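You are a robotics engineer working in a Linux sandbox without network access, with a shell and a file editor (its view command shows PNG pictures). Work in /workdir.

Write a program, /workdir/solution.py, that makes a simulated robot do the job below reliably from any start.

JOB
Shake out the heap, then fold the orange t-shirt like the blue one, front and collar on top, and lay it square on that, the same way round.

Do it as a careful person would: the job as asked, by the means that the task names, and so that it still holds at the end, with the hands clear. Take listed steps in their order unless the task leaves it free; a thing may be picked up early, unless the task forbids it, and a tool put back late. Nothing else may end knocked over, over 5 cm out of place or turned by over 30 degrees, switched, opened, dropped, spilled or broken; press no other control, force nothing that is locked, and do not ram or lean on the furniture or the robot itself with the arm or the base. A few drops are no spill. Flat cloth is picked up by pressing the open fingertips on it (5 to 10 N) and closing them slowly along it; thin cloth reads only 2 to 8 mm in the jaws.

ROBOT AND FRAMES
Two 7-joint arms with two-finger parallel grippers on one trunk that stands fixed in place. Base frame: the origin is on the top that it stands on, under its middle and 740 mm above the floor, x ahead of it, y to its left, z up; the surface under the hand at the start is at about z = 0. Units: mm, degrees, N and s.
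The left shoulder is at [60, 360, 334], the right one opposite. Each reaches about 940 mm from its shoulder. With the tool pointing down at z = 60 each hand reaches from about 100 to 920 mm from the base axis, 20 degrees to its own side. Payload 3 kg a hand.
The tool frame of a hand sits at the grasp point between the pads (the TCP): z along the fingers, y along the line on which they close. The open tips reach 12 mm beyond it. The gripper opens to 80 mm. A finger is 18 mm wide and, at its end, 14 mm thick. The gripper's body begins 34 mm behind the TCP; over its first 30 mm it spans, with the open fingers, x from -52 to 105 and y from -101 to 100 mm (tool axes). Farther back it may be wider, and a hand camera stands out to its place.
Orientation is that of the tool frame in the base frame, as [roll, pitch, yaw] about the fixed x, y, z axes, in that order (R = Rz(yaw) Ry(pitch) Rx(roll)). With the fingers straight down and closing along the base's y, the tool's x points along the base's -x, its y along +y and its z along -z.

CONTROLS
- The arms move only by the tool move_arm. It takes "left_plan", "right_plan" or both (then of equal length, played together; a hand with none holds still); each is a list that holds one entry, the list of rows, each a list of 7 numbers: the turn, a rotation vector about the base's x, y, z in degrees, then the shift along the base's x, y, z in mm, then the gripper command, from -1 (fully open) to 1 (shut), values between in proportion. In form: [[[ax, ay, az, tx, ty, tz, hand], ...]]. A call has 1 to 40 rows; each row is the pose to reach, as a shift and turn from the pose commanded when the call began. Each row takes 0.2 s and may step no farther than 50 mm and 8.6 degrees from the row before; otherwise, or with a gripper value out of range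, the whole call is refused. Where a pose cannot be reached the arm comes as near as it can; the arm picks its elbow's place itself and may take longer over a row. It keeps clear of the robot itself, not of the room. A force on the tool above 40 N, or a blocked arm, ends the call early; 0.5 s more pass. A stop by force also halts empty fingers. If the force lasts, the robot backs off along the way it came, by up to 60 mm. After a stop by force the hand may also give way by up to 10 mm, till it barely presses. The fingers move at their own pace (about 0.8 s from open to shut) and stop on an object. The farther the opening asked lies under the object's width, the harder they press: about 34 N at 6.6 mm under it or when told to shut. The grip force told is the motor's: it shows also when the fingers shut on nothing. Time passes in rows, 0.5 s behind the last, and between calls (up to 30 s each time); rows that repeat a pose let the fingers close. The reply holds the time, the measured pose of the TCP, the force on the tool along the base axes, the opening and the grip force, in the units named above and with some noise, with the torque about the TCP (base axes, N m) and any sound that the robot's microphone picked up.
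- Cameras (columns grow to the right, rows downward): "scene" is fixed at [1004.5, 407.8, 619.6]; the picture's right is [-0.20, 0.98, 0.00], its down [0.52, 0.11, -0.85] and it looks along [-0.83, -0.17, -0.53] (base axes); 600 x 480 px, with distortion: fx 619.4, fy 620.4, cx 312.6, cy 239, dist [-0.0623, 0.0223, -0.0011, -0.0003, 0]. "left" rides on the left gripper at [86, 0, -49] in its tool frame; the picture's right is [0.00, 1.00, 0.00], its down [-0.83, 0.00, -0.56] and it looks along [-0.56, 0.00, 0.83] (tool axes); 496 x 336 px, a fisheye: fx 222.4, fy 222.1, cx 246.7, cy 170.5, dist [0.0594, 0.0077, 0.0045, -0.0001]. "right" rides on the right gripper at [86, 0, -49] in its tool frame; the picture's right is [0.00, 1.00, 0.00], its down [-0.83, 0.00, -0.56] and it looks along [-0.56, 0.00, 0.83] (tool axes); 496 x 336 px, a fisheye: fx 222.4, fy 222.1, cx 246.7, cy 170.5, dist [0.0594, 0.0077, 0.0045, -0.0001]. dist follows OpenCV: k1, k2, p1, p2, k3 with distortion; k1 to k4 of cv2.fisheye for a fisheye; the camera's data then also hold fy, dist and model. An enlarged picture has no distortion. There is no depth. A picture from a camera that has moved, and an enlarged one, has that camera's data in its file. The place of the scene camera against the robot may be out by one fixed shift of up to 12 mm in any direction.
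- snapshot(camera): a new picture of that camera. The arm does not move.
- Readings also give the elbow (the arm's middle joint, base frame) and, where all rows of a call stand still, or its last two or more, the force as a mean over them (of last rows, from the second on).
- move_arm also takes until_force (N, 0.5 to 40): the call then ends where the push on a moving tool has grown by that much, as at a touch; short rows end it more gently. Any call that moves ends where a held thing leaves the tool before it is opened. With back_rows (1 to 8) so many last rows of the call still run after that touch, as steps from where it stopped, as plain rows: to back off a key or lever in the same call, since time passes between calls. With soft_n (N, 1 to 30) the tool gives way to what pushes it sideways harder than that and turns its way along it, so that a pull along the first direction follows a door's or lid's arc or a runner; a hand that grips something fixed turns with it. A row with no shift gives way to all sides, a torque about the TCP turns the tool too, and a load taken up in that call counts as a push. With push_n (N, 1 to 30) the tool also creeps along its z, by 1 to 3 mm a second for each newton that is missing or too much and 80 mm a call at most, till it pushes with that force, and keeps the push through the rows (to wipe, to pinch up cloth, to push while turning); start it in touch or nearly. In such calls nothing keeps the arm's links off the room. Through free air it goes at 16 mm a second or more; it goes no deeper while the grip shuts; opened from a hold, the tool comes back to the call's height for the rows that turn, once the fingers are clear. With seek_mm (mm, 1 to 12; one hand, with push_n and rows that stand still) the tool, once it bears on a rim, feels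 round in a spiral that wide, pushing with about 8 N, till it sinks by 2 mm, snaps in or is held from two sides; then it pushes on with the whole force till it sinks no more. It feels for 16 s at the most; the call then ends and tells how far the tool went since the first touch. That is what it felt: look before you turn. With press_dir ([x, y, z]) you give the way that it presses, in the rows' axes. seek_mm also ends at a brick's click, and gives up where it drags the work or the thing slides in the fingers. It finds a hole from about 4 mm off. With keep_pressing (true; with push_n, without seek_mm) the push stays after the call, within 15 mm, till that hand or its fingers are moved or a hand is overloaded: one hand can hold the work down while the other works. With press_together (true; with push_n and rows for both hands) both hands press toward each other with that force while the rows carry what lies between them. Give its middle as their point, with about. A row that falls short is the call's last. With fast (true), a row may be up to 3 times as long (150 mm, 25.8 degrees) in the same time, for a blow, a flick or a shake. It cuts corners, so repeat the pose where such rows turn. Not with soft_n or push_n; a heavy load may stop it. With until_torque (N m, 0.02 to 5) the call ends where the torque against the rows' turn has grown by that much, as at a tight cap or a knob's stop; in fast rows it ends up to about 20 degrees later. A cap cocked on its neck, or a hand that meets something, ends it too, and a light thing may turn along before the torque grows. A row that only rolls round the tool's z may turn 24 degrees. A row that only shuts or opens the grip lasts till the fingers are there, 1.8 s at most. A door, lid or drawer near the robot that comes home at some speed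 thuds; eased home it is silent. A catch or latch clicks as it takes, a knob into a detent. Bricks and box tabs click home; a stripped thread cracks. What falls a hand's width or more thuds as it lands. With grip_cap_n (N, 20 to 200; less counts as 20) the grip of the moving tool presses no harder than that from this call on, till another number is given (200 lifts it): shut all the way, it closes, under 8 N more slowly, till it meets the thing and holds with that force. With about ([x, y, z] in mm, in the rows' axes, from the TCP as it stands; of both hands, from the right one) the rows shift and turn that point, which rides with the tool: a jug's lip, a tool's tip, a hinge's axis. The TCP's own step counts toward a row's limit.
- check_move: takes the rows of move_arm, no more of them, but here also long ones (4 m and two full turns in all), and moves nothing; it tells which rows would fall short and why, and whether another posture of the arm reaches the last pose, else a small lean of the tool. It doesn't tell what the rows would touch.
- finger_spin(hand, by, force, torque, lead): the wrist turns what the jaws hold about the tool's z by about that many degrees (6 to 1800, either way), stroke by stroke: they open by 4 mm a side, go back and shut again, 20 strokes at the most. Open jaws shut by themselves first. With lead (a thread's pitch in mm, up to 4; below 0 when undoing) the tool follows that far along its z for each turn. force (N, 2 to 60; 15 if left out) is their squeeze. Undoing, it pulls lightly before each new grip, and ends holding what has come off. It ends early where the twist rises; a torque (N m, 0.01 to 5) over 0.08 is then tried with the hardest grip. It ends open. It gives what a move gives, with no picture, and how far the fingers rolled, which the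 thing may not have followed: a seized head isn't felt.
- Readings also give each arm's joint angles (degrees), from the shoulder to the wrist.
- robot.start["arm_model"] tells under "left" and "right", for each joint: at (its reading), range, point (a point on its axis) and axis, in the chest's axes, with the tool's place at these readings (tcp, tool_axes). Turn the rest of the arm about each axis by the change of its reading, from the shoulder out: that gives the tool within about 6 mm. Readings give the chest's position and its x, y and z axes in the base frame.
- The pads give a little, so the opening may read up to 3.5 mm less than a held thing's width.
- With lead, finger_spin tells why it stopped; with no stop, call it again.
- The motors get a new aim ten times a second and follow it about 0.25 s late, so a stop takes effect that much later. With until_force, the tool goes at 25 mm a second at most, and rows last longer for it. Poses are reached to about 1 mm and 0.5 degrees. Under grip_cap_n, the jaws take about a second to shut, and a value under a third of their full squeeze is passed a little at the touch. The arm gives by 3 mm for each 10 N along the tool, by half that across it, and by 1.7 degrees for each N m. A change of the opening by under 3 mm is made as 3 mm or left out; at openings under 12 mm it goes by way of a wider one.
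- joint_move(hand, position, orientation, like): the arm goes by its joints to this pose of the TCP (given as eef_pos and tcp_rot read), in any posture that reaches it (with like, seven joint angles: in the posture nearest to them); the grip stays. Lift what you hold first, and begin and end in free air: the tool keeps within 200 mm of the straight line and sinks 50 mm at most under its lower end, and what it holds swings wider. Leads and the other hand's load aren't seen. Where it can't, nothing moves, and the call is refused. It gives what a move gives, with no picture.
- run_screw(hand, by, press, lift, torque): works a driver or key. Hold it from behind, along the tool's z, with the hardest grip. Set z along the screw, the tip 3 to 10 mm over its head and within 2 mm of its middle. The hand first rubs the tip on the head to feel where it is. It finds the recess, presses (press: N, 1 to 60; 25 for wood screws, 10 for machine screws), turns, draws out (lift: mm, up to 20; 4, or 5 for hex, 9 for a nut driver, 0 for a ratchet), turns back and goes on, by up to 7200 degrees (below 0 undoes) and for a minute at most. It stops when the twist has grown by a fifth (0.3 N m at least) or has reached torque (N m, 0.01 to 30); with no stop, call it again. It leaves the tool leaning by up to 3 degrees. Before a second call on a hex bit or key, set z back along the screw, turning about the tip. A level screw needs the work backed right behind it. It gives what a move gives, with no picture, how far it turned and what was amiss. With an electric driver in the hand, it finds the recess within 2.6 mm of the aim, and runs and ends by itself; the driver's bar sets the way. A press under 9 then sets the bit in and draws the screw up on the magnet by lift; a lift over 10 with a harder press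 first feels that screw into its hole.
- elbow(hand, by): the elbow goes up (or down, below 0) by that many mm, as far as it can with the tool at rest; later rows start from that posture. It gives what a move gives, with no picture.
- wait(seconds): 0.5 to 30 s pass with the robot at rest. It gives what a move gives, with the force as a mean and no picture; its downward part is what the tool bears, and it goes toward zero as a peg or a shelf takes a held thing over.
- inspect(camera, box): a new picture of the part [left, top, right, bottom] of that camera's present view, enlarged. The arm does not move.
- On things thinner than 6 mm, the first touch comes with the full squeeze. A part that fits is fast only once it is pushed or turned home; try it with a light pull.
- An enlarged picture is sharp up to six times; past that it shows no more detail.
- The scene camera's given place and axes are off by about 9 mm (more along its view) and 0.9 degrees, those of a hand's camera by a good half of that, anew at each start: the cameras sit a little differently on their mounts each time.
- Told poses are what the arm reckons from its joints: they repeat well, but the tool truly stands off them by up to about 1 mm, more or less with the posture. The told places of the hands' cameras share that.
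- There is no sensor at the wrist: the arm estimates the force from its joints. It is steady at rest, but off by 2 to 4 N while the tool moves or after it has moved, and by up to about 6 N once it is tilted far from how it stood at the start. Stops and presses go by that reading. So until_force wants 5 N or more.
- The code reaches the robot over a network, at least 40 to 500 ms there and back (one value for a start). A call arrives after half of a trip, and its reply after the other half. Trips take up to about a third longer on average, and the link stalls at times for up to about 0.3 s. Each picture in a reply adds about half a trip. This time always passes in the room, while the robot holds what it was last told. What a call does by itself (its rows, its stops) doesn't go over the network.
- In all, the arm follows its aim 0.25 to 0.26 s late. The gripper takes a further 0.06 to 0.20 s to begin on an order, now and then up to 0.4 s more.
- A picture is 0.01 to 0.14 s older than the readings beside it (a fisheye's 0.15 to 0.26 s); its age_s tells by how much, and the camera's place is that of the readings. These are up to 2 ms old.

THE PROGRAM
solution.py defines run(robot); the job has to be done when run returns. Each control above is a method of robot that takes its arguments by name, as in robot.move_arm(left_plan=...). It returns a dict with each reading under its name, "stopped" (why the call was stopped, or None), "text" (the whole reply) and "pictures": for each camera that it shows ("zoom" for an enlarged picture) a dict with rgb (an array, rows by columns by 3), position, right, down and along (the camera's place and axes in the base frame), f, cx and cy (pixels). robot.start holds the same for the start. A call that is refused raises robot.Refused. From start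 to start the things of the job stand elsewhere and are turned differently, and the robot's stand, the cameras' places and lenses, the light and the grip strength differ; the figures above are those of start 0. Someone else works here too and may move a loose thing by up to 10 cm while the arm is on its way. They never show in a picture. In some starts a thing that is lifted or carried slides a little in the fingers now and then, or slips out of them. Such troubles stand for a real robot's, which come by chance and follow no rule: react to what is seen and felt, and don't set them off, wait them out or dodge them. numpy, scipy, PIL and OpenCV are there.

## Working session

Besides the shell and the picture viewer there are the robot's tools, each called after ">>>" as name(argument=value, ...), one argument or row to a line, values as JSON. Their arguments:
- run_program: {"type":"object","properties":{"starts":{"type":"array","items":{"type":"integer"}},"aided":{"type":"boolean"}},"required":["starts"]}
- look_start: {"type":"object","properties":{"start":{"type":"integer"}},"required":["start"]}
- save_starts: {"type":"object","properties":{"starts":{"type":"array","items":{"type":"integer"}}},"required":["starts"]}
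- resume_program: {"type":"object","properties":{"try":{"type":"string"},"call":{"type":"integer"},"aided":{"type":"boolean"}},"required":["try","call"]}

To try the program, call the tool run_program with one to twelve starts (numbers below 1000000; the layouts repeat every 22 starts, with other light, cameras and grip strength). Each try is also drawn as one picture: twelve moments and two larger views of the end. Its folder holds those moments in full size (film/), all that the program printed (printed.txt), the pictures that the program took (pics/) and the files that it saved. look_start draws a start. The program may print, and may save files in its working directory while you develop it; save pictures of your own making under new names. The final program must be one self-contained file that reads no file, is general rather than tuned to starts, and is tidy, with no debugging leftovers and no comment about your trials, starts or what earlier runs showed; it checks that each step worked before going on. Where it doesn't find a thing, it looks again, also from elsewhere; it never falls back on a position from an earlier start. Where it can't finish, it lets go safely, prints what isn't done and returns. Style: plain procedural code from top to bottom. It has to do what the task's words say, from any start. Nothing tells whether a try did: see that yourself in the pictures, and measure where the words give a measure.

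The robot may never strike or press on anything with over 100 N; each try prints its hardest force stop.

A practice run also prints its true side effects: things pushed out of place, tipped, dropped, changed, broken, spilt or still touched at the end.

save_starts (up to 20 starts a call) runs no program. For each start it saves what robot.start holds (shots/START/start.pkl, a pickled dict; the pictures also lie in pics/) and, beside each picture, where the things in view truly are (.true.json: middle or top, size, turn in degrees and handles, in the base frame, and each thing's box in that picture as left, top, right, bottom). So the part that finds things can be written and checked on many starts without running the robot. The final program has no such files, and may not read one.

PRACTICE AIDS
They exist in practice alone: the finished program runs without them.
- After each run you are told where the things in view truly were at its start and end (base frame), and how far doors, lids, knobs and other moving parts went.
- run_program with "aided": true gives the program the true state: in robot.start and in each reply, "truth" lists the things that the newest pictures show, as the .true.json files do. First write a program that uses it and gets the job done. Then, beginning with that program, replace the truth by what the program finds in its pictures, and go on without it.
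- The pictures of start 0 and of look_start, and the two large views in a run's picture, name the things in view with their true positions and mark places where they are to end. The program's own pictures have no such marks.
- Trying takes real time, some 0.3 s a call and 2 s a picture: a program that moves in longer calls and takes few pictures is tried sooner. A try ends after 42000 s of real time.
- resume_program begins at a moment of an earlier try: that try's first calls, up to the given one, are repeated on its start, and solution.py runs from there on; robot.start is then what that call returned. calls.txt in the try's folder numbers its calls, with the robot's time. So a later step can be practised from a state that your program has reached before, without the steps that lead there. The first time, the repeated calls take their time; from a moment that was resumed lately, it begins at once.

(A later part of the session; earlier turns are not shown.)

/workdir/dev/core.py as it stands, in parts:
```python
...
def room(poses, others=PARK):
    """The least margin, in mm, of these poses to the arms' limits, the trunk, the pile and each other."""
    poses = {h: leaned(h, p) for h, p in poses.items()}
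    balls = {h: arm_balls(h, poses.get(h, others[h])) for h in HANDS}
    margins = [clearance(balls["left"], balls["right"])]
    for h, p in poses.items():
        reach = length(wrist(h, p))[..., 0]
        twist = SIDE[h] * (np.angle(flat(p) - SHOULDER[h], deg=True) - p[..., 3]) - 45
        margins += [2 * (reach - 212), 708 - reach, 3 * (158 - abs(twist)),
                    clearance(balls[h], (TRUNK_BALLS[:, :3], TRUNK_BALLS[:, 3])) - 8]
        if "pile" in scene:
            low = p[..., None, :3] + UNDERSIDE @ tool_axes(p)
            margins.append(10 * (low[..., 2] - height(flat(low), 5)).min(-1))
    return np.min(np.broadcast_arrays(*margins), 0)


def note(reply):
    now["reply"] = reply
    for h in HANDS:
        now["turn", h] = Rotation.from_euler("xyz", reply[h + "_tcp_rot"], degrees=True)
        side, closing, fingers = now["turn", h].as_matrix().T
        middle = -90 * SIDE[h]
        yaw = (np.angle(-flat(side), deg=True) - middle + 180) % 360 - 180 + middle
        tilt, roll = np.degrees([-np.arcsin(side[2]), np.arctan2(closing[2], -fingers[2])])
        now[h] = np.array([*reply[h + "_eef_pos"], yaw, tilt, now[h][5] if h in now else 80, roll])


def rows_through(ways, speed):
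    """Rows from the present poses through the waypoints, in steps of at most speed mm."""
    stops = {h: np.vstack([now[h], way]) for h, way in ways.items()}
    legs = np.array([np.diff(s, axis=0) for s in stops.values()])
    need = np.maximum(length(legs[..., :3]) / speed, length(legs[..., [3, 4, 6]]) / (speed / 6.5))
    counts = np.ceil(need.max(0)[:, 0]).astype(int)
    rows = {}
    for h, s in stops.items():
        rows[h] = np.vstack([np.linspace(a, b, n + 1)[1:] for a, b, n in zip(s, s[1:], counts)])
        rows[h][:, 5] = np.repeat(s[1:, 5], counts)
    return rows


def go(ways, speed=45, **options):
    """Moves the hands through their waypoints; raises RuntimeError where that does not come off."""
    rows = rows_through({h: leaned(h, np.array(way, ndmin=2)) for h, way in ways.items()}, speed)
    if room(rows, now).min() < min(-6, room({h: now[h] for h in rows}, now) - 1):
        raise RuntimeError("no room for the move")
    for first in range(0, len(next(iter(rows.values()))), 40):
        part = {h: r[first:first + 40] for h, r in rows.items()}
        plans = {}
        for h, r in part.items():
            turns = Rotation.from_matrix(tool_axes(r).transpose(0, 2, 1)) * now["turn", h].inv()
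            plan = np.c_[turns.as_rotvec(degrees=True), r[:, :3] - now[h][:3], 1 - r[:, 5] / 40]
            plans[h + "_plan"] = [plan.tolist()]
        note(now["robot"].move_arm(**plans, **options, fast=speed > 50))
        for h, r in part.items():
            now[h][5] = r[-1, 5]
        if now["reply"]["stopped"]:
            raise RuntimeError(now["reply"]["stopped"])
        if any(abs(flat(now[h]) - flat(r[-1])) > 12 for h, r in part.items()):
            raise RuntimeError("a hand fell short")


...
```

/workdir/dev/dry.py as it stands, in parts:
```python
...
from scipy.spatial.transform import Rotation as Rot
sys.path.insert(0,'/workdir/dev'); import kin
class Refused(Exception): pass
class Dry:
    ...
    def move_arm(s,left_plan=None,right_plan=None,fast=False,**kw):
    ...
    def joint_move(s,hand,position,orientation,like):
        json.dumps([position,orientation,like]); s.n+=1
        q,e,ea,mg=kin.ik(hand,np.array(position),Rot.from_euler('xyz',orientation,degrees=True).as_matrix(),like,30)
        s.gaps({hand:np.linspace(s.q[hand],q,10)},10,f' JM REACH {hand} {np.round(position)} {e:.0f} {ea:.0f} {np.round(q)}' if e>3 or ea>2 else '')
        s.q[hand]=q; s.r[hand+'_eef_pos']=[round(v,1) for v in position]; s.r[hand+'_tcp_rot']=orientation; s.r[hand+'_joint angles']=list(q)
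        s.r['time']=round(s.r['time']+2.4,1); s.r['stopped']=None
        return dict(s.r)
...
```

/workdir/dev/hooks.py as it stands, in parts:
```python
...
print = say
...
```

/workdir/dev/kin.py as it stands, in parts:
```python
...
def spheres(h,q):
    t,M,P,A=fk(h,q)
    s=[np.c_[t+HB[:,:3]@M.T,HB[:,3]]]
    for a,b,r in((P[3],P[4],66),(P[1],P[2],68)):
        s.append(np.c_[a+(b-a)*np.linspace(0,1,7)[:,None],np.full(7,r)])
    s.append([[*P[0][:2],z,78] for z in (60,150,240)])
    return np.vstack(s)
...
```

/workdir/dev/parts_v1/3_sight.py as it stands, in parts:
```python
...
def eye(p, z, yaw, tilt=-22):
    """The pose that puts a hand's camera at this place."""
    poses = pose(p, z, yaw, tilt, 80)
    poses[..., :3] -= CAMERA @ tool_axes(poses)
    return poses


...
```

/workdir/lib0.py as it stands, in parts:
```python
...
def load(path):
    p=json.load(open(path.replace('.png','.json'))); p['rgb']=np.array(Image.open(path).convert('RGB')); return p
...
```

View /workdir/start0/pics/000_scene.png

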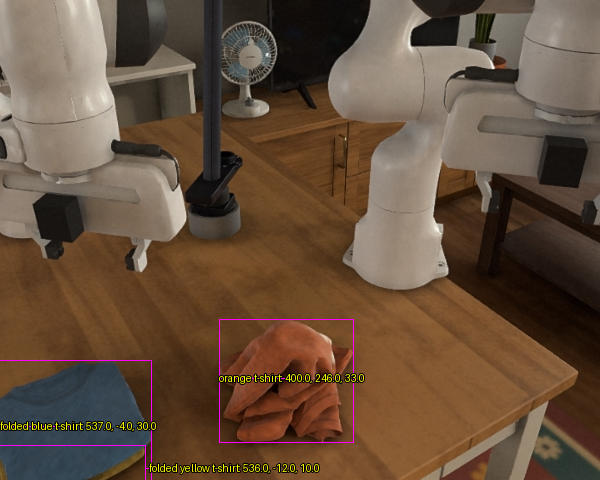

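```bash
cd /workdir; ls runs; ls runs | tail -3; cat sheet.py bystep.py brief.sh xs.py last.sh mockall.sh; python3 - <<'E'
import pickle,numpy as np
S=pickle.load(open('dev/scenes.pkl','rb'))
for k,v in S.items(): print(k, np.round(v['pile'][0]), round(np.angle(v['pile'][1],deg=True)), np.round(v['heap']), np.round(np.angle(v['table'][0],deg=True)), np.round(v['table'][1]))
E
```

```text
002_start1
003_start0
004_start10
004_start32
005_start10
005_start120
005_start32
005_start54
005_start76
005_start98
006_start10
006_start120
006_start142
006_start164
006_start186
006_start208
006_start230
006_start252
006_start32
006_start54
006_start76
006_start98
007_start0
007_start1
007_start10
007_start12
007_start14
007_start19
007_start2
007_start3
007_start5
007_start6
007_start7
007_start9
008_start186
009_start186
010_start186
011_start186
012_start186
013_start186
014_start186
015_start186
016_start186
017_start186
018_start0
019_start22
019_start23
019_start24
019_start25
019_start27
019_start28
019_start29
019_start31
019_start32
019_start34
019_start36
019_start41
020_start22
020_start27
020_start29
021_start22
021_start27
021_start28
021_start29
022_start186
023_start186
024_start186
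025_start186
026_start186
027_start186
028_start186
026_start186
027_start186
028_start186
# python3 sheet.py <try> [start ...] : one row per start of the v_ pictures
from lib0 import *
import glob,sys
t=sys.argv[1]; ds=sorted(glob.glob(f'runs/{t}_*'),key=lambda d:int(d.split('start')[1])%22)
if len(sys.argv)>2: ds=[d for d in ds if d.split('start')[1] in sys.argv[2:]]
rows=[[np.array(Image.open(f).convert('RGB')) for f in sorted(glob.glob(d+'/v_*.png'))] for d in ds]
S=400 if len(ds)==1 else 250 if len(ds)<5 else 160; n=4 if len(ds)==1 else 7 if len(ds)<5 else 12
ims=[]
for d,r in zip(ds,rows):
    r=[cv2.putText(cv2.resize(i,(S,S),interpolation=cv2.INTER_AREA),(d.split('start')[1]+' ' if k==0 else '')+f'L{k+1}',(3,14),0,.45,(255,255,0),1) for k,i in enumerate(r)]
    ims+=r+[np.zeros((S,S,3),'u1')]*(-len(r)%n)
grid(ims,n)
from lib0 import *
import glob,sys,re
t,steps=sys.argv[1],sys.argv[2].split(','); S=int(sys.argv[3]) if len(sys.argv)>3 else 250; ims=[]
for d in sorted(glob.glob(f'runs/{t}_*')):
    prev=None; broke=False
    for l in open(d+'/log.txt'):
        if 'broken' in l: broke=True
        m=re.match(r'L(\d+) .*step=(\w+)',l)
        if m:
            if m[2] in steps and not broke:
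                i=np.array(Image.open(f'{d}/v_{int(m[1]):02d}.png').convert('RGB'))
                ims.append(cv2.putText(cv2.resize(i,(S,S),interpolation=cv2.INTER_AREA),d.split('start')[1]+' L'+m[1]+' '+m[2],(3,14),0,.45,(255,255,0),1))
            broke=False
grid(ims[:42],1750//S)
#!/bin/bash
cd /workdir; date
for d in runs/$1_*; do s=${d##*start}; echo "== $s (L$((s%22))): $(grep -o 'step=[a-z]*' $d/log.txt | cut -c6- | tr '\n' ' ') $(grep ^end $d/log.txt)"; grep -E 'broken|Error|Not done|lies folded|letting|  folded|widths' $d/log.txt | cut -c1-150 | uniq -c | sed 's/^ *1 //' | head -${2:-8}; done
from lib0 import *
import glob,sys
fs=sorted(glob.glob(f'runs/{sys.argv[1]}*/x_*.png')); n=int(sys.argv[2]) if len(sys.argv)>2 else 1
ims=[cv2.putText(np.array(Image.open(f).convert('RGB')),f.split('/')[1].split('start')[1]+' '+f.split('/')[-1][2:-4],(3,14),0,.5,(255,255,0),1) for f in fs]
W=max(i.shape[1] for i in ims)*n; rows=[[]]
for i in ims:
    if sum(j.shape[1] for j in rows[-1])+i.shape[1]>W: rows.append([])
    rows[-1].append(i)
grid([np.hstack(r) for r in rows],1)
im=Image.open('/tmp/m.png'); k=min(1,1500/max(im.size)); im.resize((int(im.size[0]*k),int(im.size[1]*k)),Image.LANCZOS).save('/tmp/m.png')
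#!/bin/bash
cd /workdir; d=$(ls -d runs/* | tail -1); t=${d:5:3}; for e in runs/${t}_*; do echo $e; cut -c1-${2:-220} $e/log.txt; done; tail -1 $d/calls.txt; date; python3 xs.py $t ${1:-2}
#!/bin/bash
cd /workdir
for f in ${FACES:-0 1}; do for l in ${@:-0 1 2 3 5 6 7 9 10 12 14 19}; do echo "$l $f"; done; done | xargs -P2 -L1 sh -c 'timeout 500 python3 dev/mock2.py $0 $1 > /tmp/mock_$0_$1.txt 2>&1'
for f in ${FACES:-0 1}; do for l in ${@:-0 1 2 3 5 6 7 9 10 12 14 19}; do echo "== $l $f: $(grep -o 'step=[a-z]*' /tmp/mock_${l}_$f.txt | cut -c6- | tr '\n' ' ') $(grep ^end /tmp/mock_${l}_$f.txt)"; grep -E '!!|broken|Error|Not done|letting' /tmp/mock_${l}_$f.txt | cut -c1-170 | uniq | head -4; done; done
0 (534-1j) -134 (396+242j) [  45.  135. -135.  -45.] [646. 257. 257. 525.]
1 (186-559j) 148 (386-391j) [  45.  135. -135.  -45.] [371. 257. 405. 700.]
2 (313-495j) 133 (549-360j) [  44.  134. -136.  -46.] [521. 260. 255. 798.]
3 (393+16j) -119 (190+154j) [  45.  135. -135.  -45.] [449. 257. 257. 431.]
5 (513-10j) -142 (336+194j) [  45.  135. -135.  -45.] [548. 257. 257. 530.]
6 (512-5j) -124 (365+218j) [  45.  135. -135.  -45.] [598. 257. 257. 530.]
7 (431+0j) -137 (333+250j) [  45.  135. -135.  -45.] [550. 257. 257. 481.]
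9 (420+41j) -153 (316+280j) [  45.  135. -135.  -45.] [548. 257. 257. 429.]
10 (581+296j) -96 (363+431j) [  0.  90. 180. -90.] [728. 545.  70. 710.]
12 (415+56j) -127 (283+289j) [  45.  135. -135.  -45.] [546. 257. 257. 428.]
14 (488-22j) -135 (320+174j) [  45.  135. -135.  -45.] [550. 257. 257. 527.]
19 (525-6j) -131 (342+120j) [  46.  136. -134.  -44.] [544. 255. 260. 532.]
```

```bash
cd /workdir; python3 bystep.py 019 ends,sleeves 290; cp /tmp/m.png /tmp/m1.png; python3 bystep.py 019 heap,tip 200; cp /tmp/m.png /tmp/m2.png; ls runs/006_start10 runs/006_start10/pics | head -60
```

```text
runs/006_start10:
calls.txt
film
film.png
log.txt
pics
printed.txt
solution.py
v_a.png
v_b.png
v_c.png

runs/006_start10/pics:
000_left.json
000_left.png
000_right.json
000_right.png
000_scene.json
000_scene.png
010_right.json
010_right.png
011_zoom.json
011_zoom.png
022_right.json
022_right.png
023_zoom.json
023_zoom.png
044_right.json
044_right.png
045_zoom.json
045_zoom.png
```

View /tmp/m1.png

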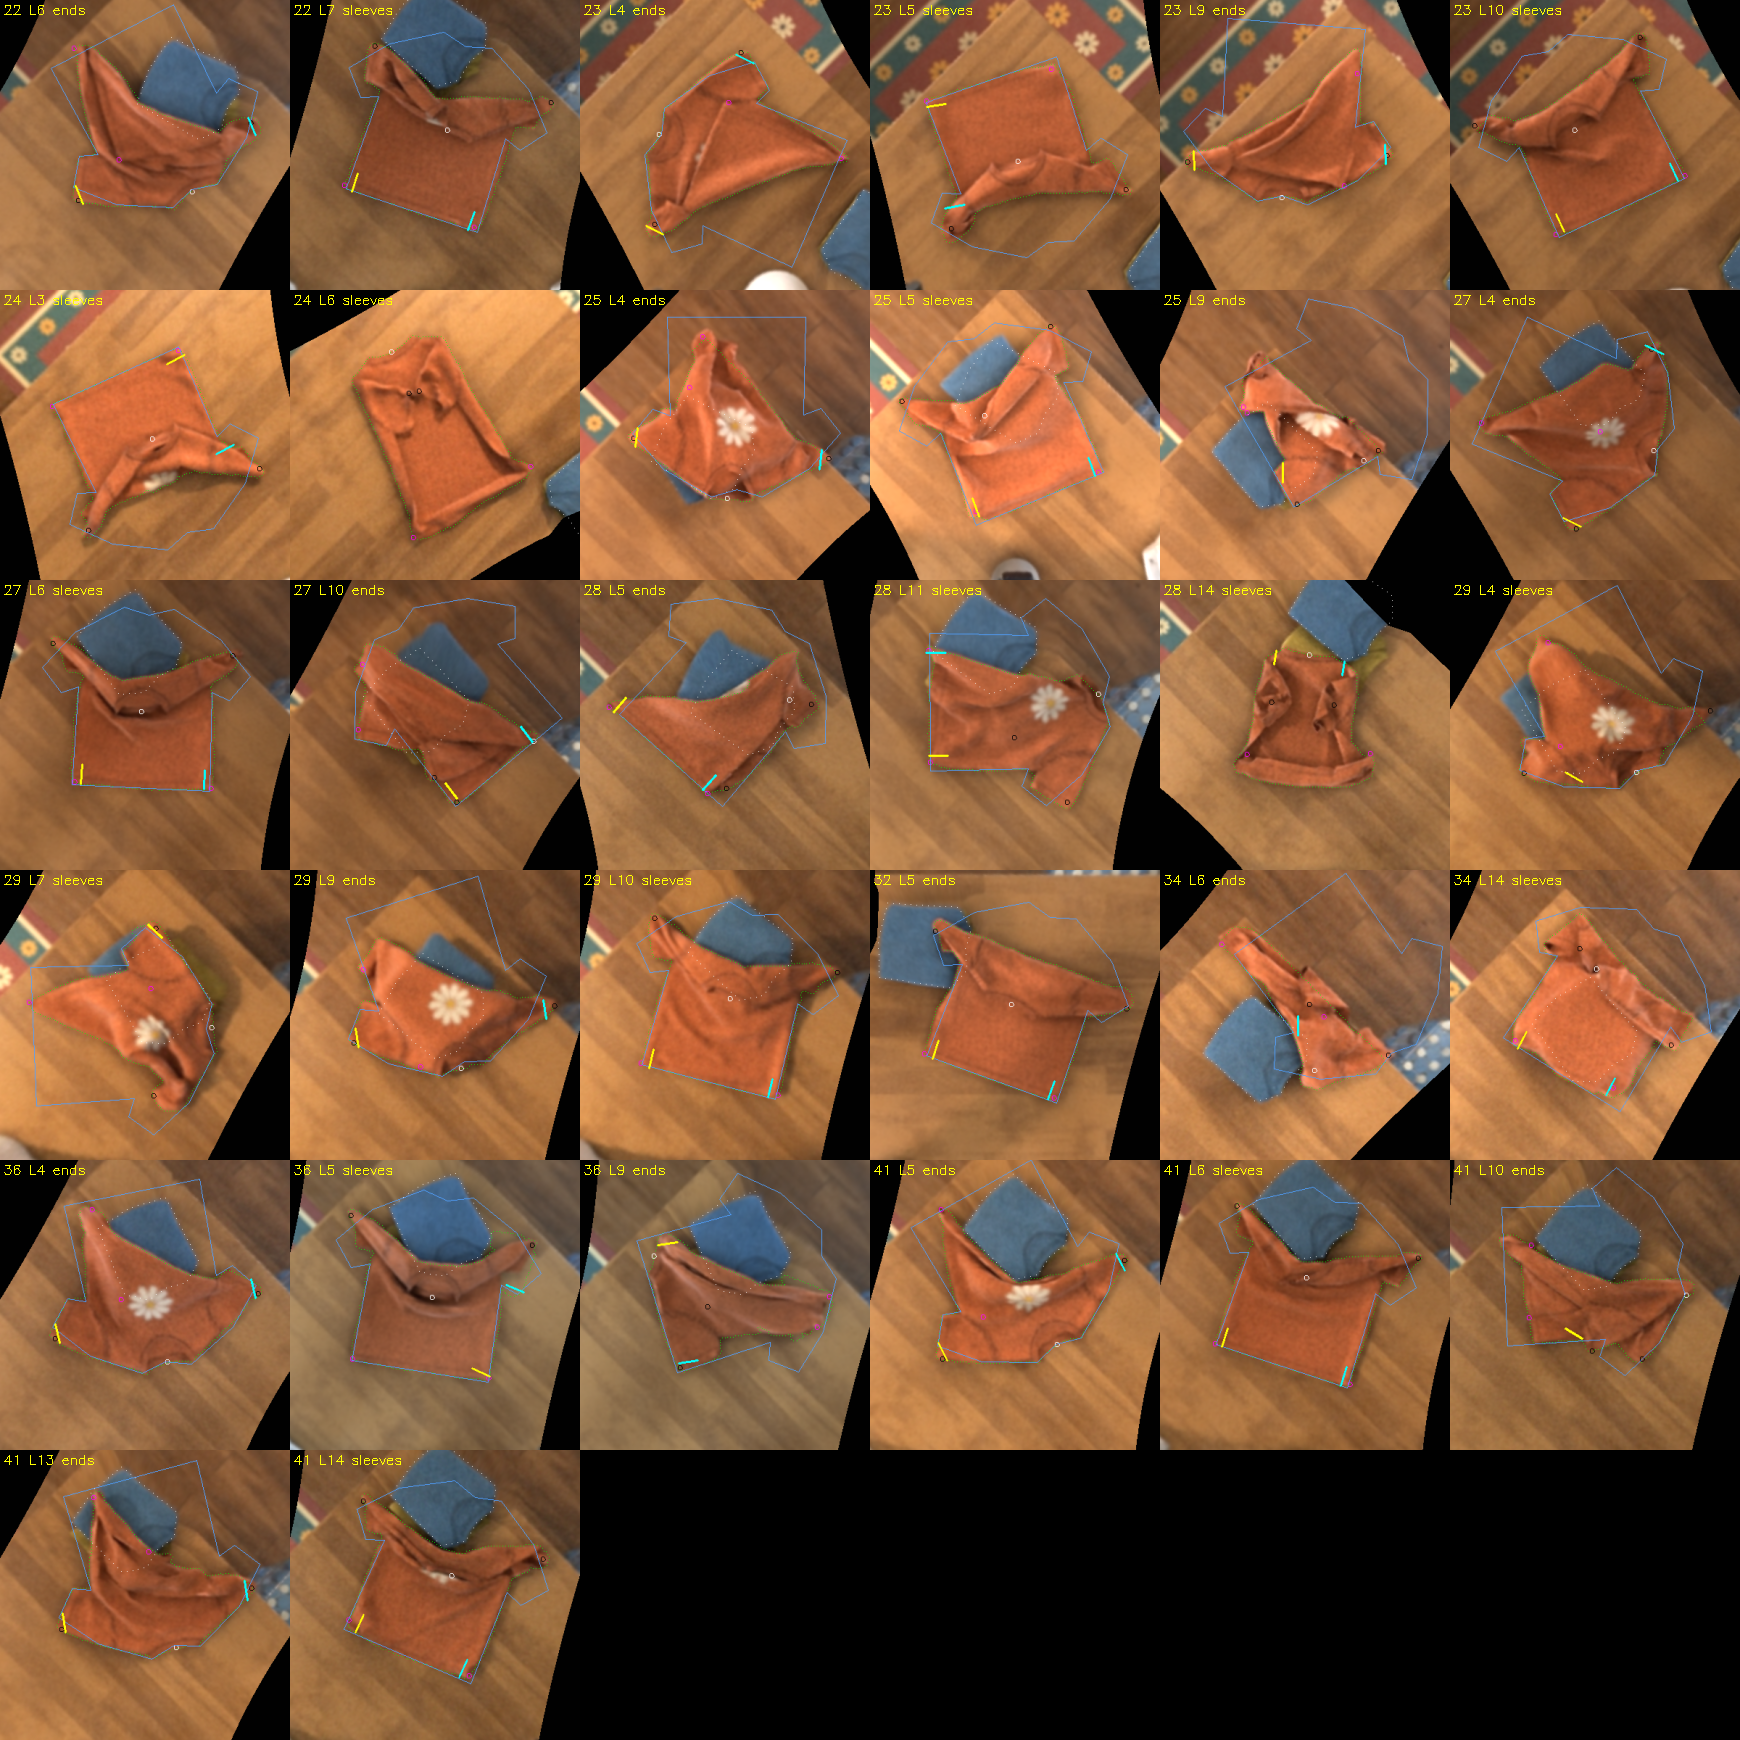

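```bash
cd /workdir
cat > dev/parts/1_head.py <<'E'
"""Shakes out the orange t-shirt, folds it like the blue one and lays it square on that.

The shirt is passed from tip to tip till it hangs by its sleeves, then laid face down by its hem. Its
sleeves are folded in, it is lifted by the shoulders and laid onto the pile in an S, front and collar
on top. Every step is chosen from a new picture, so a step that failed is simply done again.

Places on the table are complex numbers, x + iy in mm. A frame is a pair (origin, direction).
A pose of a hand is [x, y, z, yaw, lean x, lean y, opening]: at yaw 0 the fingers close along y with
the camera on the robot's side, and the wrist leans by so many degrees toward x and y.
"""
import cv2
import numpy as np
from scipy.optimize import least_squares
from scipy.spatial import ConvexHull
from scipy.spatial.transform import Rotation

HANDS = ("left", "right")
OTHER = {"left": "right", "right": "left"}
SIDE = {"left": 1, "right": -1}
SHOULDER = {"left": 60 + 360j, "right": 60 - 360j}
SHOULDER_Z, UPPER_ARM, FOREARM = 334, 327, 393
CAMERA = np.array([86.0, 0, -49])
PARK = {h: np.array([400, 500 * SIDE[h], 340, -60 * SIDE[h], 0, 0, 80.0]) for h in HANDS}
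# Balls (x, y, z, radius) that enclose a hand, in its tool frame, and the trunk, in the base frame.
HAND_BALLS = np.array([[0, y, -68, 36] for y in (-70, -35, 0, 35, 70)]
                      + [[0, 0, z, r] for z, r in ((-120, 50), (-165, 52), (-207, 58), (-245, 52))]
                      + [[86, 0, -52, 27], [0, 30, -15, 20], [0, -30, -15, 20]], float)
TRUNK_BALLS = np.array([[0, 0, z, 55 if z < 160 else 25] for z in range(30, 800, 55)], float)
UNDERSIDE = np.array([[x, y, -36] for x in (-25, 25) for y in (-90, -45, 45, 90)] + [[100, 0, -34]], float)
# At this height of the tool its fingertips press on thin cloth but just miss the bare table.
PINCH_Z = 13.4

# Half outlines: the real part runs toward the collar, the imaginary part to the side.
TOP = [-13, -1 + 46j, -27 + 100j, -42 + 140j, -58 + 170j]
SLEEVE = [-100 + 218j, -170 + 185j, -168 + 146j]
HEM = [0, 143j, -70 + 143j]
FOLDED = [87, 94 + 43j, 64 + 84j, -84 + 77j, -95]
COLLAR = np.array([70 - 50j, 55 - 39j, 44 - 25j, 38, 44 + 25j, 55 + 39j, 70 + 50j])
FOLD_LINE = 88
# How far the shirt hangs down from one tip, from two tips and from its hem.
TIP_DROP, TIPS_DROP, HEM_DROP = 420, 290, 346
TIPS_SPAN, HEM_SPAN, SHOULDER_SPAN = 368, 256, 144
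ROUNDS = 24

CELL = 2.5
GRID = np.arange(-100, 950, CELL)[:, None] + 1j * np.arange(-850, 850, CELL)

now = {}
scene = {}


# ---------------------------------------------------------------- plane geometry

def unit(v):
    return v / (np.abs(v) + 1e-9)


def heading(degrees):
    return np.exp(1j * np.radians(degrees))


def pair_angle(v):
    """Direction of v in degrees, counted so that 90 (from the right hand to the left) is the middle."""
    return (np.angle(v, deg=True) + 90) % 360 - 90


def over(x):
    return np.maximum(x, 0)


def place(frame, local):
    return frame[0] + frame[1] * local


def local(frame, p):
    return (p - frame[0]) / frame[1]


def in_space(p, z):
    return np.stack(np.broadcast_arrays(np.real(p), np.imag(p), z), -1)


def flat(xy):
    return xy[..., 0] + 1j * xy[..., 1]


def length(v):
    return np.linalg.norm(v, axis=-1, keepdims=True) + 1e-9


def mirrored(half):
    """The whole outline, from the end of one half round to the end of the other."""
    half = np.array(half, complex)
    return np.r_[half[half.imag > 0][::-1].conj(), half]


def convex_sides(corners):
    sides = ConvexHull(np.c_[corners.real, corners.imag]).equations
    return flat(sides), -sides[:, 2]


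def outside(sides, p):
    """How far p lies outside a convex shape (below 0: inside)."""
    return ((np.asarray(p)[..., None] * sides[0].conj()).real - sides[1]).max(-1)


def off_pile(p):
    return outside(convex_sides(place(scene["pile"], mirrored(FOLDED))), p)


def height(p, slope=45):
    """Height of what cloth at p lies on; beside the pile it slopes down to the table."""
    return scene["pile_top"] * np.clip(1 - off_pile(p) / slope, 0, 1)


E
cat > dev/parts/2_arms.py <<'E'
# ---------------------------------------------------------------- the arms

def pose(p, z, yaw, lean=0, opening=0):
    return np.stack(np.broadcast_arrays(np.real(p), np.imag(p), z, yaw, np.real(lean), np.imag(lean), opening), -1) * 1.0


def lean_of(poses):
    return flat(poses[..., 4:])


def leaning(lean):
    return Rotation.from_rotvec(in_space(1j * lean, 0).reshape(-1, 3), degrees=True)


def tool_axes(poses):
    """The tool's x, y and z as rows."""
    yaw = heading(poses[..., 3])
    upright = np.stack([in_space(-yaw, 0), in_space(1j * yaw, 0), in_space(0 * yaw, -1)], -2)
    return upright @ leaning(lean_of(poses)).inv().as_matrix().reshape(upright.shape)


def turn_of(poses):
    return Rotation.from_matrix(tool_axes(poses).swapaxes(-1, -2))


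def across(v, axis):
    v = v - (v * axis).sum(-1, keepdims=True) * axis
    return v / length(v)


def wrist(h, poses):
    """The wrist's middle and the flange, as seen from the shoulder."""
    slant = heading(abs(lean_of(poses)))
    up = in_space(unit(lean_of(poses)) * slant.imag, slant.real)
    flange = poses[..., :3] + 210 * up - in_space(SHOULDER[h], SHOULDER_Z)
    return flange - 88 * across(flange, up), flange


def leaned(h, poses):
    """The poses, leaning just enough to keep the wrist in easy reach; near the table the jaws stay level."""
    tried = np.repeat(poses[..., None, :], 28, -2)
    radial, yaw, free = flat(tried) - SHOULDER[h], heading(tried[..., 3]), 1.5 * over(tried[..., 2] - 20)
    lean = lean_of(tried) + np.arange(0, 56, 2) * np.where(abs(radial) < 450, unit(unit(radial) + 2), -unit(radial))
    lean = np.clip((lean / yaw).real, -12 - free, 24 + free) + 1j * np.clip((lean / yaw).imag, -free, free)
    tried[..., 4], tried[..., 5] = (lean * yaw).real, (lean * yaw).imag
    middle, flange = wrist(h, tried)
    strain = over(228 - length(middle)[..., 0]) + over(length(middle)[..., 0] - 690) + over(265 - abs(flat(flange)))
    return np.take_along_axis(tried, strain.round().argmin(-1)[..., None, None], -2)[..., 0, :]


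def arm_balls(h, poses):
    w = wrist(h, poses)[0]
    reach = length(w)
    along = (UPPER_ARM**2 + reach**2 - FOREARM**2) / (2 * reach)
    elbow = w / reach * along + across(np.eye(3)[2], w / reach) * np.sqrt(over(UPPER_ARM**2 - along**2))
    links = [elbow + (w - elbow) * k for k in np.linspace(0, 1, 6)] + [elbow * k for k in (0, 0.35, 0.7)]
    links += [0 * w - [0, 0, down] for down in (90, 180, 270)]
    centres = np.concatenate([poses[..., None, :3] + HAND_BALLS[:, :3] @ tool_axes(poses),
                              np.stack(links, -2) + in_space(SHOULDER[h], SHOULDER_Z)], -2)
    return centres, np.r_[HAND_BALLS[:, 3], [66] * 9, 80, 80, 90]


def clearance(a, b):
    apart = np.linalg.norm(a[0][..., :, None, :] - b[0][..., None, :, :], axis=-1)
    return (apart - a[1][:, None] - b[1]).min((-1, -2))


def shut_hands():
    return [h for h in HANDS if now[h][6] == 0]


def room(poses, others=None):
    """The least margin, in mm, of these poses to the arms' limits, the trunk, the pile and each other.

    Unless others tells where it is, a hand without poses is taken to hold still if shut, else to park.
    """
    others = others or {**PARK, **{h: now[h] for h in shut_hands()}}
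    poses = {h: leaned(h, p) for h, p in poses.items()}
    balls = {h: arm_balls(h, poses.get(h, others[h])) for h in HANDS}
    margins = [clearance(balls["left"], balls["right"])]
    for h, p in poses.items():
        middle, flange = wrist(h, p)
        reach = length(middle)[..., 0]
        twist = SIDE[h] * (np.angle(flat(flange), deg=True) - p[..., 3]) - 45
        margins += [2 * (reach - 214), 2 * (706 - reach), 3 * (155 - abs(twist)),
                    clearance(balls[h], (TRUNK_BALLS[:, :3], TRUNK_BALLS[:, 3])) - 8]
        if "pile" in scene:
            low = p[..., None, :3] + UNDERSIDE @ tool_axes(p)
            margins.append(8 * (low[..., 2] - height(flat(low), 5) + 2).min(-1))
    return np.min(np.broadcast_arrays(*margins), 0)


def take_bearings(hands):
    """Takes the measured poses as those from which the next rows are counted."""
    for h in hands:
        side, _, fingers = Rotation.from_euler("xyz", now["reply"][h + "_tcp_rot"], degrees=True).as_matrix().T
        lean = -unit(flat(fingers)) * np.degrees(np.arctan2(abs(flat(fingers)), -fingers[2]))
        middle = -90 * SIDE[h]
        yaw = middle + np.angle(-flat(leaning(-lean).apply(side)[0]) / heading(middle), deg=True)
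        now[h] = np.r_[now["reply"][h + "_eef_pos"], yaw, lean.real, lean.imag, now.get(h, PARK[h])[6]]


def rows_through(ways, speed):
    """Rows from the present poses through the waypoints, in steps of at most speed mm."""
    stops = {h: np.vstack([now[h], leaned(h, np.array(way, ndmin=2))]) for h, way in ways.items()}
    legs = np.array([np.diff(s, axis=0) for s in stops.values()])
    need = np.maximum(length(legs[..., :3]) / speed, length(legs[..., 3:6]) / (speed / 6))
    counts = np.ceil(need.max(0)[:, 0]).astype(int)
    rows = {}
    for h, s in stops.items():
        rows[h] = np.vstack([np.linspace(a, b, n + 1)[1:] for a, b, n in zip(s, s[1:], counts)])
        rows[h][:, 6] = np.repeat(s[1:, 6], counts)
    return rows


def go(ways, speed=45, may_stop=False, **options):
    """Moves the hands through their waypoints; raises RuntimeError where that does not come off."""
    rows = rows_through(rows_through(ways, speed), speed * 1.08)
    if room(rows, now).min() < min(-8, room({h: now[h] for h in rows}, now) - 2):
        raise RuntimeError("no room for the move")
    for first in range(0, len(next(iter(rows.values()))), 40):
        plans = {}
        for h in rows:
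            part = rows[h][first:first + 40]
            turns = (turn_of(part) * turn_of(now[h]).inv()).as_rotvec(degrees=True)
            plans[h + "_plan"] = [np.c_[turns, part[:, :3] - now[h][:3], 1 - part[:, 6] / 40].tolist()]
        now["reply"] = reply = now["robot"].move_arm(**plans, **options, fast=speed > 45)
        now.update({h: rows[h][:first + 40][-1] for h in rows})
        if reply["stopped"] or any(length(now[h][:3] - reply[h + "_eef_pos"]) > 12 for h in rows):
            take_bearings(rows)
            if not may_stop:
                raise RuntimeError(reply["stopped"] or "a hand fell short")


def arc(h, goal):
    """Waypoints from the present pose round the arm's own shoulder, well above the table."""
    way = np.linspace(now[h], goal, 3 + int(length((goal - now[h])[:4])[0] / 90))
    ends = flat(way[[0, -1]]) - SHOULDER[h]
    p = SHOULDER[h] + np.linspace(*abs(ends), len(way)) * np.exp(1j * np.linspace(*np.angle(ends), len(way)))
    return np.vstack([pose(p, np.maximum(way[:, 2], 150), way[:, 3], lean_of(way), goal[6])[1:-1], goal])


def swing(h, goal):
    """Takes an empty hand to this pose by its joints, with the elbow straight above the arm."""
    w, flange = wrist(h, goal)
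    reach, bearing = length(w)[0], np.angle(flat(flange), deg=True)
    raised = np.degrees(np.arcsin(w[2] / reach) + np.arccos((UPPER_ARM**2 + reach**2 - FOREARM**2) / (2 * UPPER_ARM * reach)))
    bend = 206.7 - np.degrees(np.arccos((UPPER_ARM**2 + FOREARM**2 - reach**2) / (2 * UPPER_ARM * FOREARM)))
    joints = np.array([-SIDE[h] * bearing, 75.4 - raised, 0, bend, 0, 104.6 + raised - bend, SIDE[h] * (goal[3] - bearing)])
    try:
        now["reply"] = now["robot"].joint_move(hand=h, position=goal[:3].tolist(), like=joints.tolist(),
                                               orientation=turn_of(goal).as_euler("xyz", degrees=True).tolist())
    except now["robot"].Refused:
        return go({h: arc(h, goal)}, 100)
    take_bearings([h])
    if length(now[h][:3] - goal[:3]) > 12:
        raise RuntimeError(now["reply"]["stopped"] or "a hand fell short")


def travel(goals):
    """Takes the empty hands to these poses, the one with the freer way first. An empty hand with none parks."""
    goals = {h: leaned(h, goals.get(h, PARK[h])) for h in HANDS if h not in shut_hands()}
    moving = [h for h in goals if length((goals[h] - now[h])[:6]) > 8]
    while moving:
        spare = {h: room({h: arc(h, goals[h])}, now).min() for h in moving}
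        h = max(moving, key=spare.get)
        if spare[h] < 0 and OTHER[h] in moving:
            swing(OTHER[h], PARK[OTHER[h]])
        swing(h, goals[h])
        moving.remove(h)


E
python3 - <<'E'
import numpy as np,sys
src=open('/workdir/dev/parts/1_head.py').read()+open('/workdir/dev/parts/2_arms.py').read()
sys.path.insert(0,'/workdir/dev'); import kin
for K in (0.5,1,2,4):
    G={}; exec(src.replace('unit(radial) + 2',f'unit(radial) + {K}'),G); G['now'].update(G['PARK'])
    print('K',K)
    for x,y,z in [(110,128,45),(110,128,150),(110,110,150),(130,128,45),(130,128,150),(130,128,200),(150,128,150),(150,150,150),(180,150,150),(200,150,100),(200,128,22),(160,128,22),(250,184,300)]:
        P={h:G['pose'](x+1j*y*G['SIDE'][h],z,-90*G['SIDE'][h]) for h in G['HANDS']}
        L={h:G['leaned'](h,P[h]) for h in P}
        sp=[];out=''
        for h in P:
            w,fl=G['wrist'](h,L[h]); r=np.linalg.norm(w); az=np.angle(G['flat'](fl),deg=True); s=G['SIDE'][h]
            up=np.degrees(np.arcsin(w[2]/r)+np.arccos((327**2+r*r-393**2)/(2*327*r))); bend=206.7-np.degrees(np.arccos((327**2+393**2-r*r)/(2*327*393)))
            q,e,ea,mg=kin.ik(h,L[h][:3],G['tool_axes'](L[h]).T,[-s*az,75.4-up,0,bend,0,104.6+up-bend,s*(L[h][3]-az)],40); sp.append(kin.spheres(h,q))
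        print((x,y,z),'lean',L['left'][4:6].round(),'room',G['room'](P).round(),'reach',round(r),'ik',round(e,1),q.round(),'gap',round(kin.gap(*sp)),'pole',round(kin.gap(sp[0],kin.POLE)))
E
```

```text
K 0.5
(110, 128, 45) lean [ 12. -16.] room 16.0 reach 230 ik 0.0 [ 68.   4.   9. 171.  17.  25. -30.] gap 16 pole 30
(110, 128, 150) lean [ 13. -18.] room 4.0 reach 233 ik 0.0 [ 67. -22.   7. 171.  12.  53. -26.] gap 4 pole 59
(110, 110, 150) lean [ 10. -15.] room -7.0 reach 235 ik 0.0 [ 69. -22.   8. 170.  12.  49. -24.] gap -7 pole 45
(130, 128, 45) lean [ 11. -14.] room 28.0 reach 228 ik 0.0 [ 65.   4.   7. 171.  16.  23. -33.] gap 35 pole 42
(130, 128, 150) lean [ 13. -15.] room 23.0 reach 230 ik 0.0 [ 64. -23.   6. 171.  11.  51. -29.] gap 23 pole 72
(130, 128, 200) lean [ 10. -12.] room 33.0 reach 230 ik 0.0 [ 64. -36.   6. 171.  10.  60. -27.] gap 48 pole 73
(150, 128, 150) lean [ 12. -13.] room 32.0 reach 230 ik 0.0 [ 62. -23.   5. 171.  10.  49. -32.] gap 41 pole 86
(150, 150, 150) lean [ 17. -17.] room 37.0 reach 233 ik 0.0 [ 59. -22.   4. 171.  10.  55. -35.] gap 53 pole 102
(180, 150, 150) lean [ 15. -13.] room 35.0 reach 231 ik 0.0 [ 55. -23.   3. 171.   9.  51. -39.] gap 86 pole 125
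(200, 150, 100) lean [ 14. -11.] room 34.0 reach 231 ik 0.0 [ 53. -10.   2. 171.   9.  37. -43.] gap 102 pole 119
(200, 128, 22) lean [ 3. -6.] room 30.0 reach 229 ik 0.0 [ 61.  12.  -3. 171.  -3.   4. -28.] gap 94 pole 89
(160, 128, 22) lean [  3. -13.] room 35.0 reach 232 ik 0.0 [ 68.  11.  -3. 170. -10.  12. -14.] gap 43 pole 55
(250, 184, 300) lean [ 2. -1.] room 77.0 reach 252 ik 0.0 [ 42. -54.   0. 167.   1.  69. -48.] gap 245 pole 197
K 1
(110, 128, 45) lean [ 17. -14.] room 28.0 reach 229 ik 0.0 [ 65.   4.  11. 170.  28.  26. -42.] gap 37 pole 36
(110, 128, 150) lean [ 19. -15.] room 27.0 reach 230 ik 0.0 [ 64. -22.   7. 171.  19.  54. -34.] gap 27 pole 65
(110, 110, 150) lean [ 15. -13.] room 10.0 reach 233 ik 0.0 [ 66. -22.   8. 170.  18.  50. -31.] gap 10 pole 50
(130, 128, 45) lean [ 16. -12.] room 29.0 reach 229 ik 0.0 [ 62.   4.   9. 170.  27.  25. -44.] gap 52 pole 48
(130, 128, 150) lean [ 18. -13.] room 31.0 reach 229 ik 0.0 [ 62. -22.   6. 171.  17.  52. -36.] gap 43 pole 78
(130, 128, 200) lean [ 14. -11.] room 32.0 reach 230 ik 0.0 [ 61. -35.   7. 171.  15.  61. -33.] gap 62 pole 78
(150, 128, 150) lean [ 17. -11.] room 33.0 reach 230 ik 0.0 [ 59. -22.   5. 171.  15.  50. -38.] gap 57 pole 91
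(150, 150, 150) lean [ 22. -14.] room 37.0 reach 232 ik 0.0 [ 56. -22.   4. 170.  15.  56. -42.] gap 78 pole 109
(180, 150, 150) lean [ 19. -11.] room 39.0 reach 233 ik 0.0 [ 52. -22.   3. 170.  13.  52. -45.] gap 104 pole 131
(200, 150, 100) lean [18. -9.] room 41.0 reach 234 ik 0.0 [ 51.  -9.   2. 170.  14.  38. -49.] gap 117 pole 125
(200, 128, 22) lean [ 3. -6.] room 27.0 reach 228 ik 0.0 [ 60.  12.  -2. 171.  -3.   3. -29.] gap 97 pole 89
(160, 128, 22) lean [  3. -12.] room 30.0 reach 229 ik 0.0 [ 68.  11.  -3. 171. -10.  11. -15.] gap 49 pole 56
(250, 184, 300) lean [ 2. -1.] room 76.0 reach 252 ik 0.0 [ 42. -54.   1. 167.   1.  69. -48.] gap 247 pole 198
K 2
(110, 128, 45) lean [ 24. -11.] room 30.0 reach 229 ik 0.0 [ 57.   5.  15. 169.  39.  30. -55.] gap 65 pole 45
(110, 128, 150) lean [ 27. -12.] room 37.0 reach 232 ik 0.0 [ 61. -20.   6. 170.  26.  57. -44.] gap 53 pole 75
(110, 110, 150) lean [ 22. -10.] room 34.0 reach 231 ik 0.0 [ 63. -21.   7. 170.  26.  51. -40.] gap 35 pole 58
(130, 128, 45) lean [22. -9.] room 34.0 reach 231 ik 0.0 [ 56.   5.  13. 169.  36.  28. -56.] gap 75 pole 56
(130, 128, 150) lean [ 24. -10.] room 31.0 reach 229 ik 0.0 [ 59. -21.   6. 170.  23.  54. -44.] gap 69 pole 86
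(130, 128, 200) lean [20. -8.] room 34.0 reach 231 ik 0.0 [ 58. -34.   7. 170.  20.  63. -39.] gap 80 pole 85
(150, 128, 150) lean [22. -9.] room 38.0 reach 233 ik 0.0 [ 56. -21.   5. 170.  21.  52. -46.] gap 78 pole 99
(150, 150, 150) lean [ 26. -10.] room 27.0 reach 228 ik 0.0 [ 53. -22.   4. 171.  21.  56. -49.] gap 114 pole 118
(180, 150, 150) lean [23. -8.] room 36.0 reach 232 ik 0.0 [ 50. -22.   3. 170.  18.  53. -51.] gap 129 pole 137
(200, 150, 100) lean [19. -6.] room 28.0 reach 228 ik 0.0 [ 50. -10.   3. 171.  19.  37. -55.] gap 140 pole 130
(200, 128, 22) lean [ 3. -6.] room 30.0 reach 229 ik 0.0 [ 61.  12.  -3. 171.  -3.   4. -28.] gap 94 pole 89
(160, 128, 22) lean [  3. -12.] room 31.0 reach 229 ik 0.0 [ 68.  11.  -3. 171. -10.  11. -15.] gap 49 pole 56
(250, 184, 300) lean [ 2. -0.] room 76.0 reach 252 ik 0.0 [ 41. -54.   1. 167.   2.  68. -49.] gap 249 pole 198
K 4
(110, 128, 45) lean [29. -7.] room 29.0 reach 228 ik 0.0 [ 45.   6.  24. 168.  45.  32. -65.] gap 93 pole 54
(110, 128, 150) lean [35. -8.] room 37.0 reach 232 ik 0.0 [ 58. -18.   3. 169.  32.  59. -53.] gap 85 pole 87
(110, 110, 150) lean [29. -7.] room 36.0 reach 232 ik 0.0 [ 61. -19.   6. 169.  32.  54. -49.] gap 57 pole 68
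(130, 128, 45) lean [27. -6.] room 37.0 reach 232 ik 0.0 [ 47.   6.  20. 168.  42.  31. -65.] gap 98 pole 65
(130, 128, 150) lean [29. -7.] room 28.0 reach 228 ik 0.0 [ 56. -21.   5. 170.  29.  55. -52.] gap 95 pole 96
(130, 128, 200) lean [25. -6.] room 31.0 reach 229 ik 0.0 [ 55. -34.   7. 170.  25.  64. -46.] gap 100 pole 93
(150, 128, 150) lean [25. -5.] room 28.0 reach 228 ik 0.0 [ 54. -21.   5. 170.  26.  52. -51.] gap 102 pole 106
(150, 150, 150) lean [31. -7.] room 29.0 reach 228 ik 0.0 [ 50. -21.   3. 170.  26.  58. -56.] gap 139 pole 127
(180, 150, 150) lean [26. -5.] room 33.0 reach 230 ik 0.0 [ 48. -21.   3. 170.  22.  54. -56.] gap 150 pole 143
(200, 150, 100) lean [22. -4.] room 30.0 reach 229 ik 0.0 [ 49.  -9.   2. 170.  24.  38. -60.] gap 156 pole 135
(200, 128, 22) lean [ 3. -6.] room 28.0 reach 228 ik 0.0 [ 60.  12.  -2. 171.  -3.   3. -29.] gap 97 pole 89
(160, 128, 22) lean [  3. -11.] room 24.0 reach 226 ik 0.0 [ 68.  11.  -2. 171.  -9.   9. -16.] gap 58 pole 57
(250, 184, 300) lean [ 2. -0.] room 75.0 reach 251 ik 0.0 [ 41. -54.   1. 168.   2.  68. -49.] gap 250 pole 198
```

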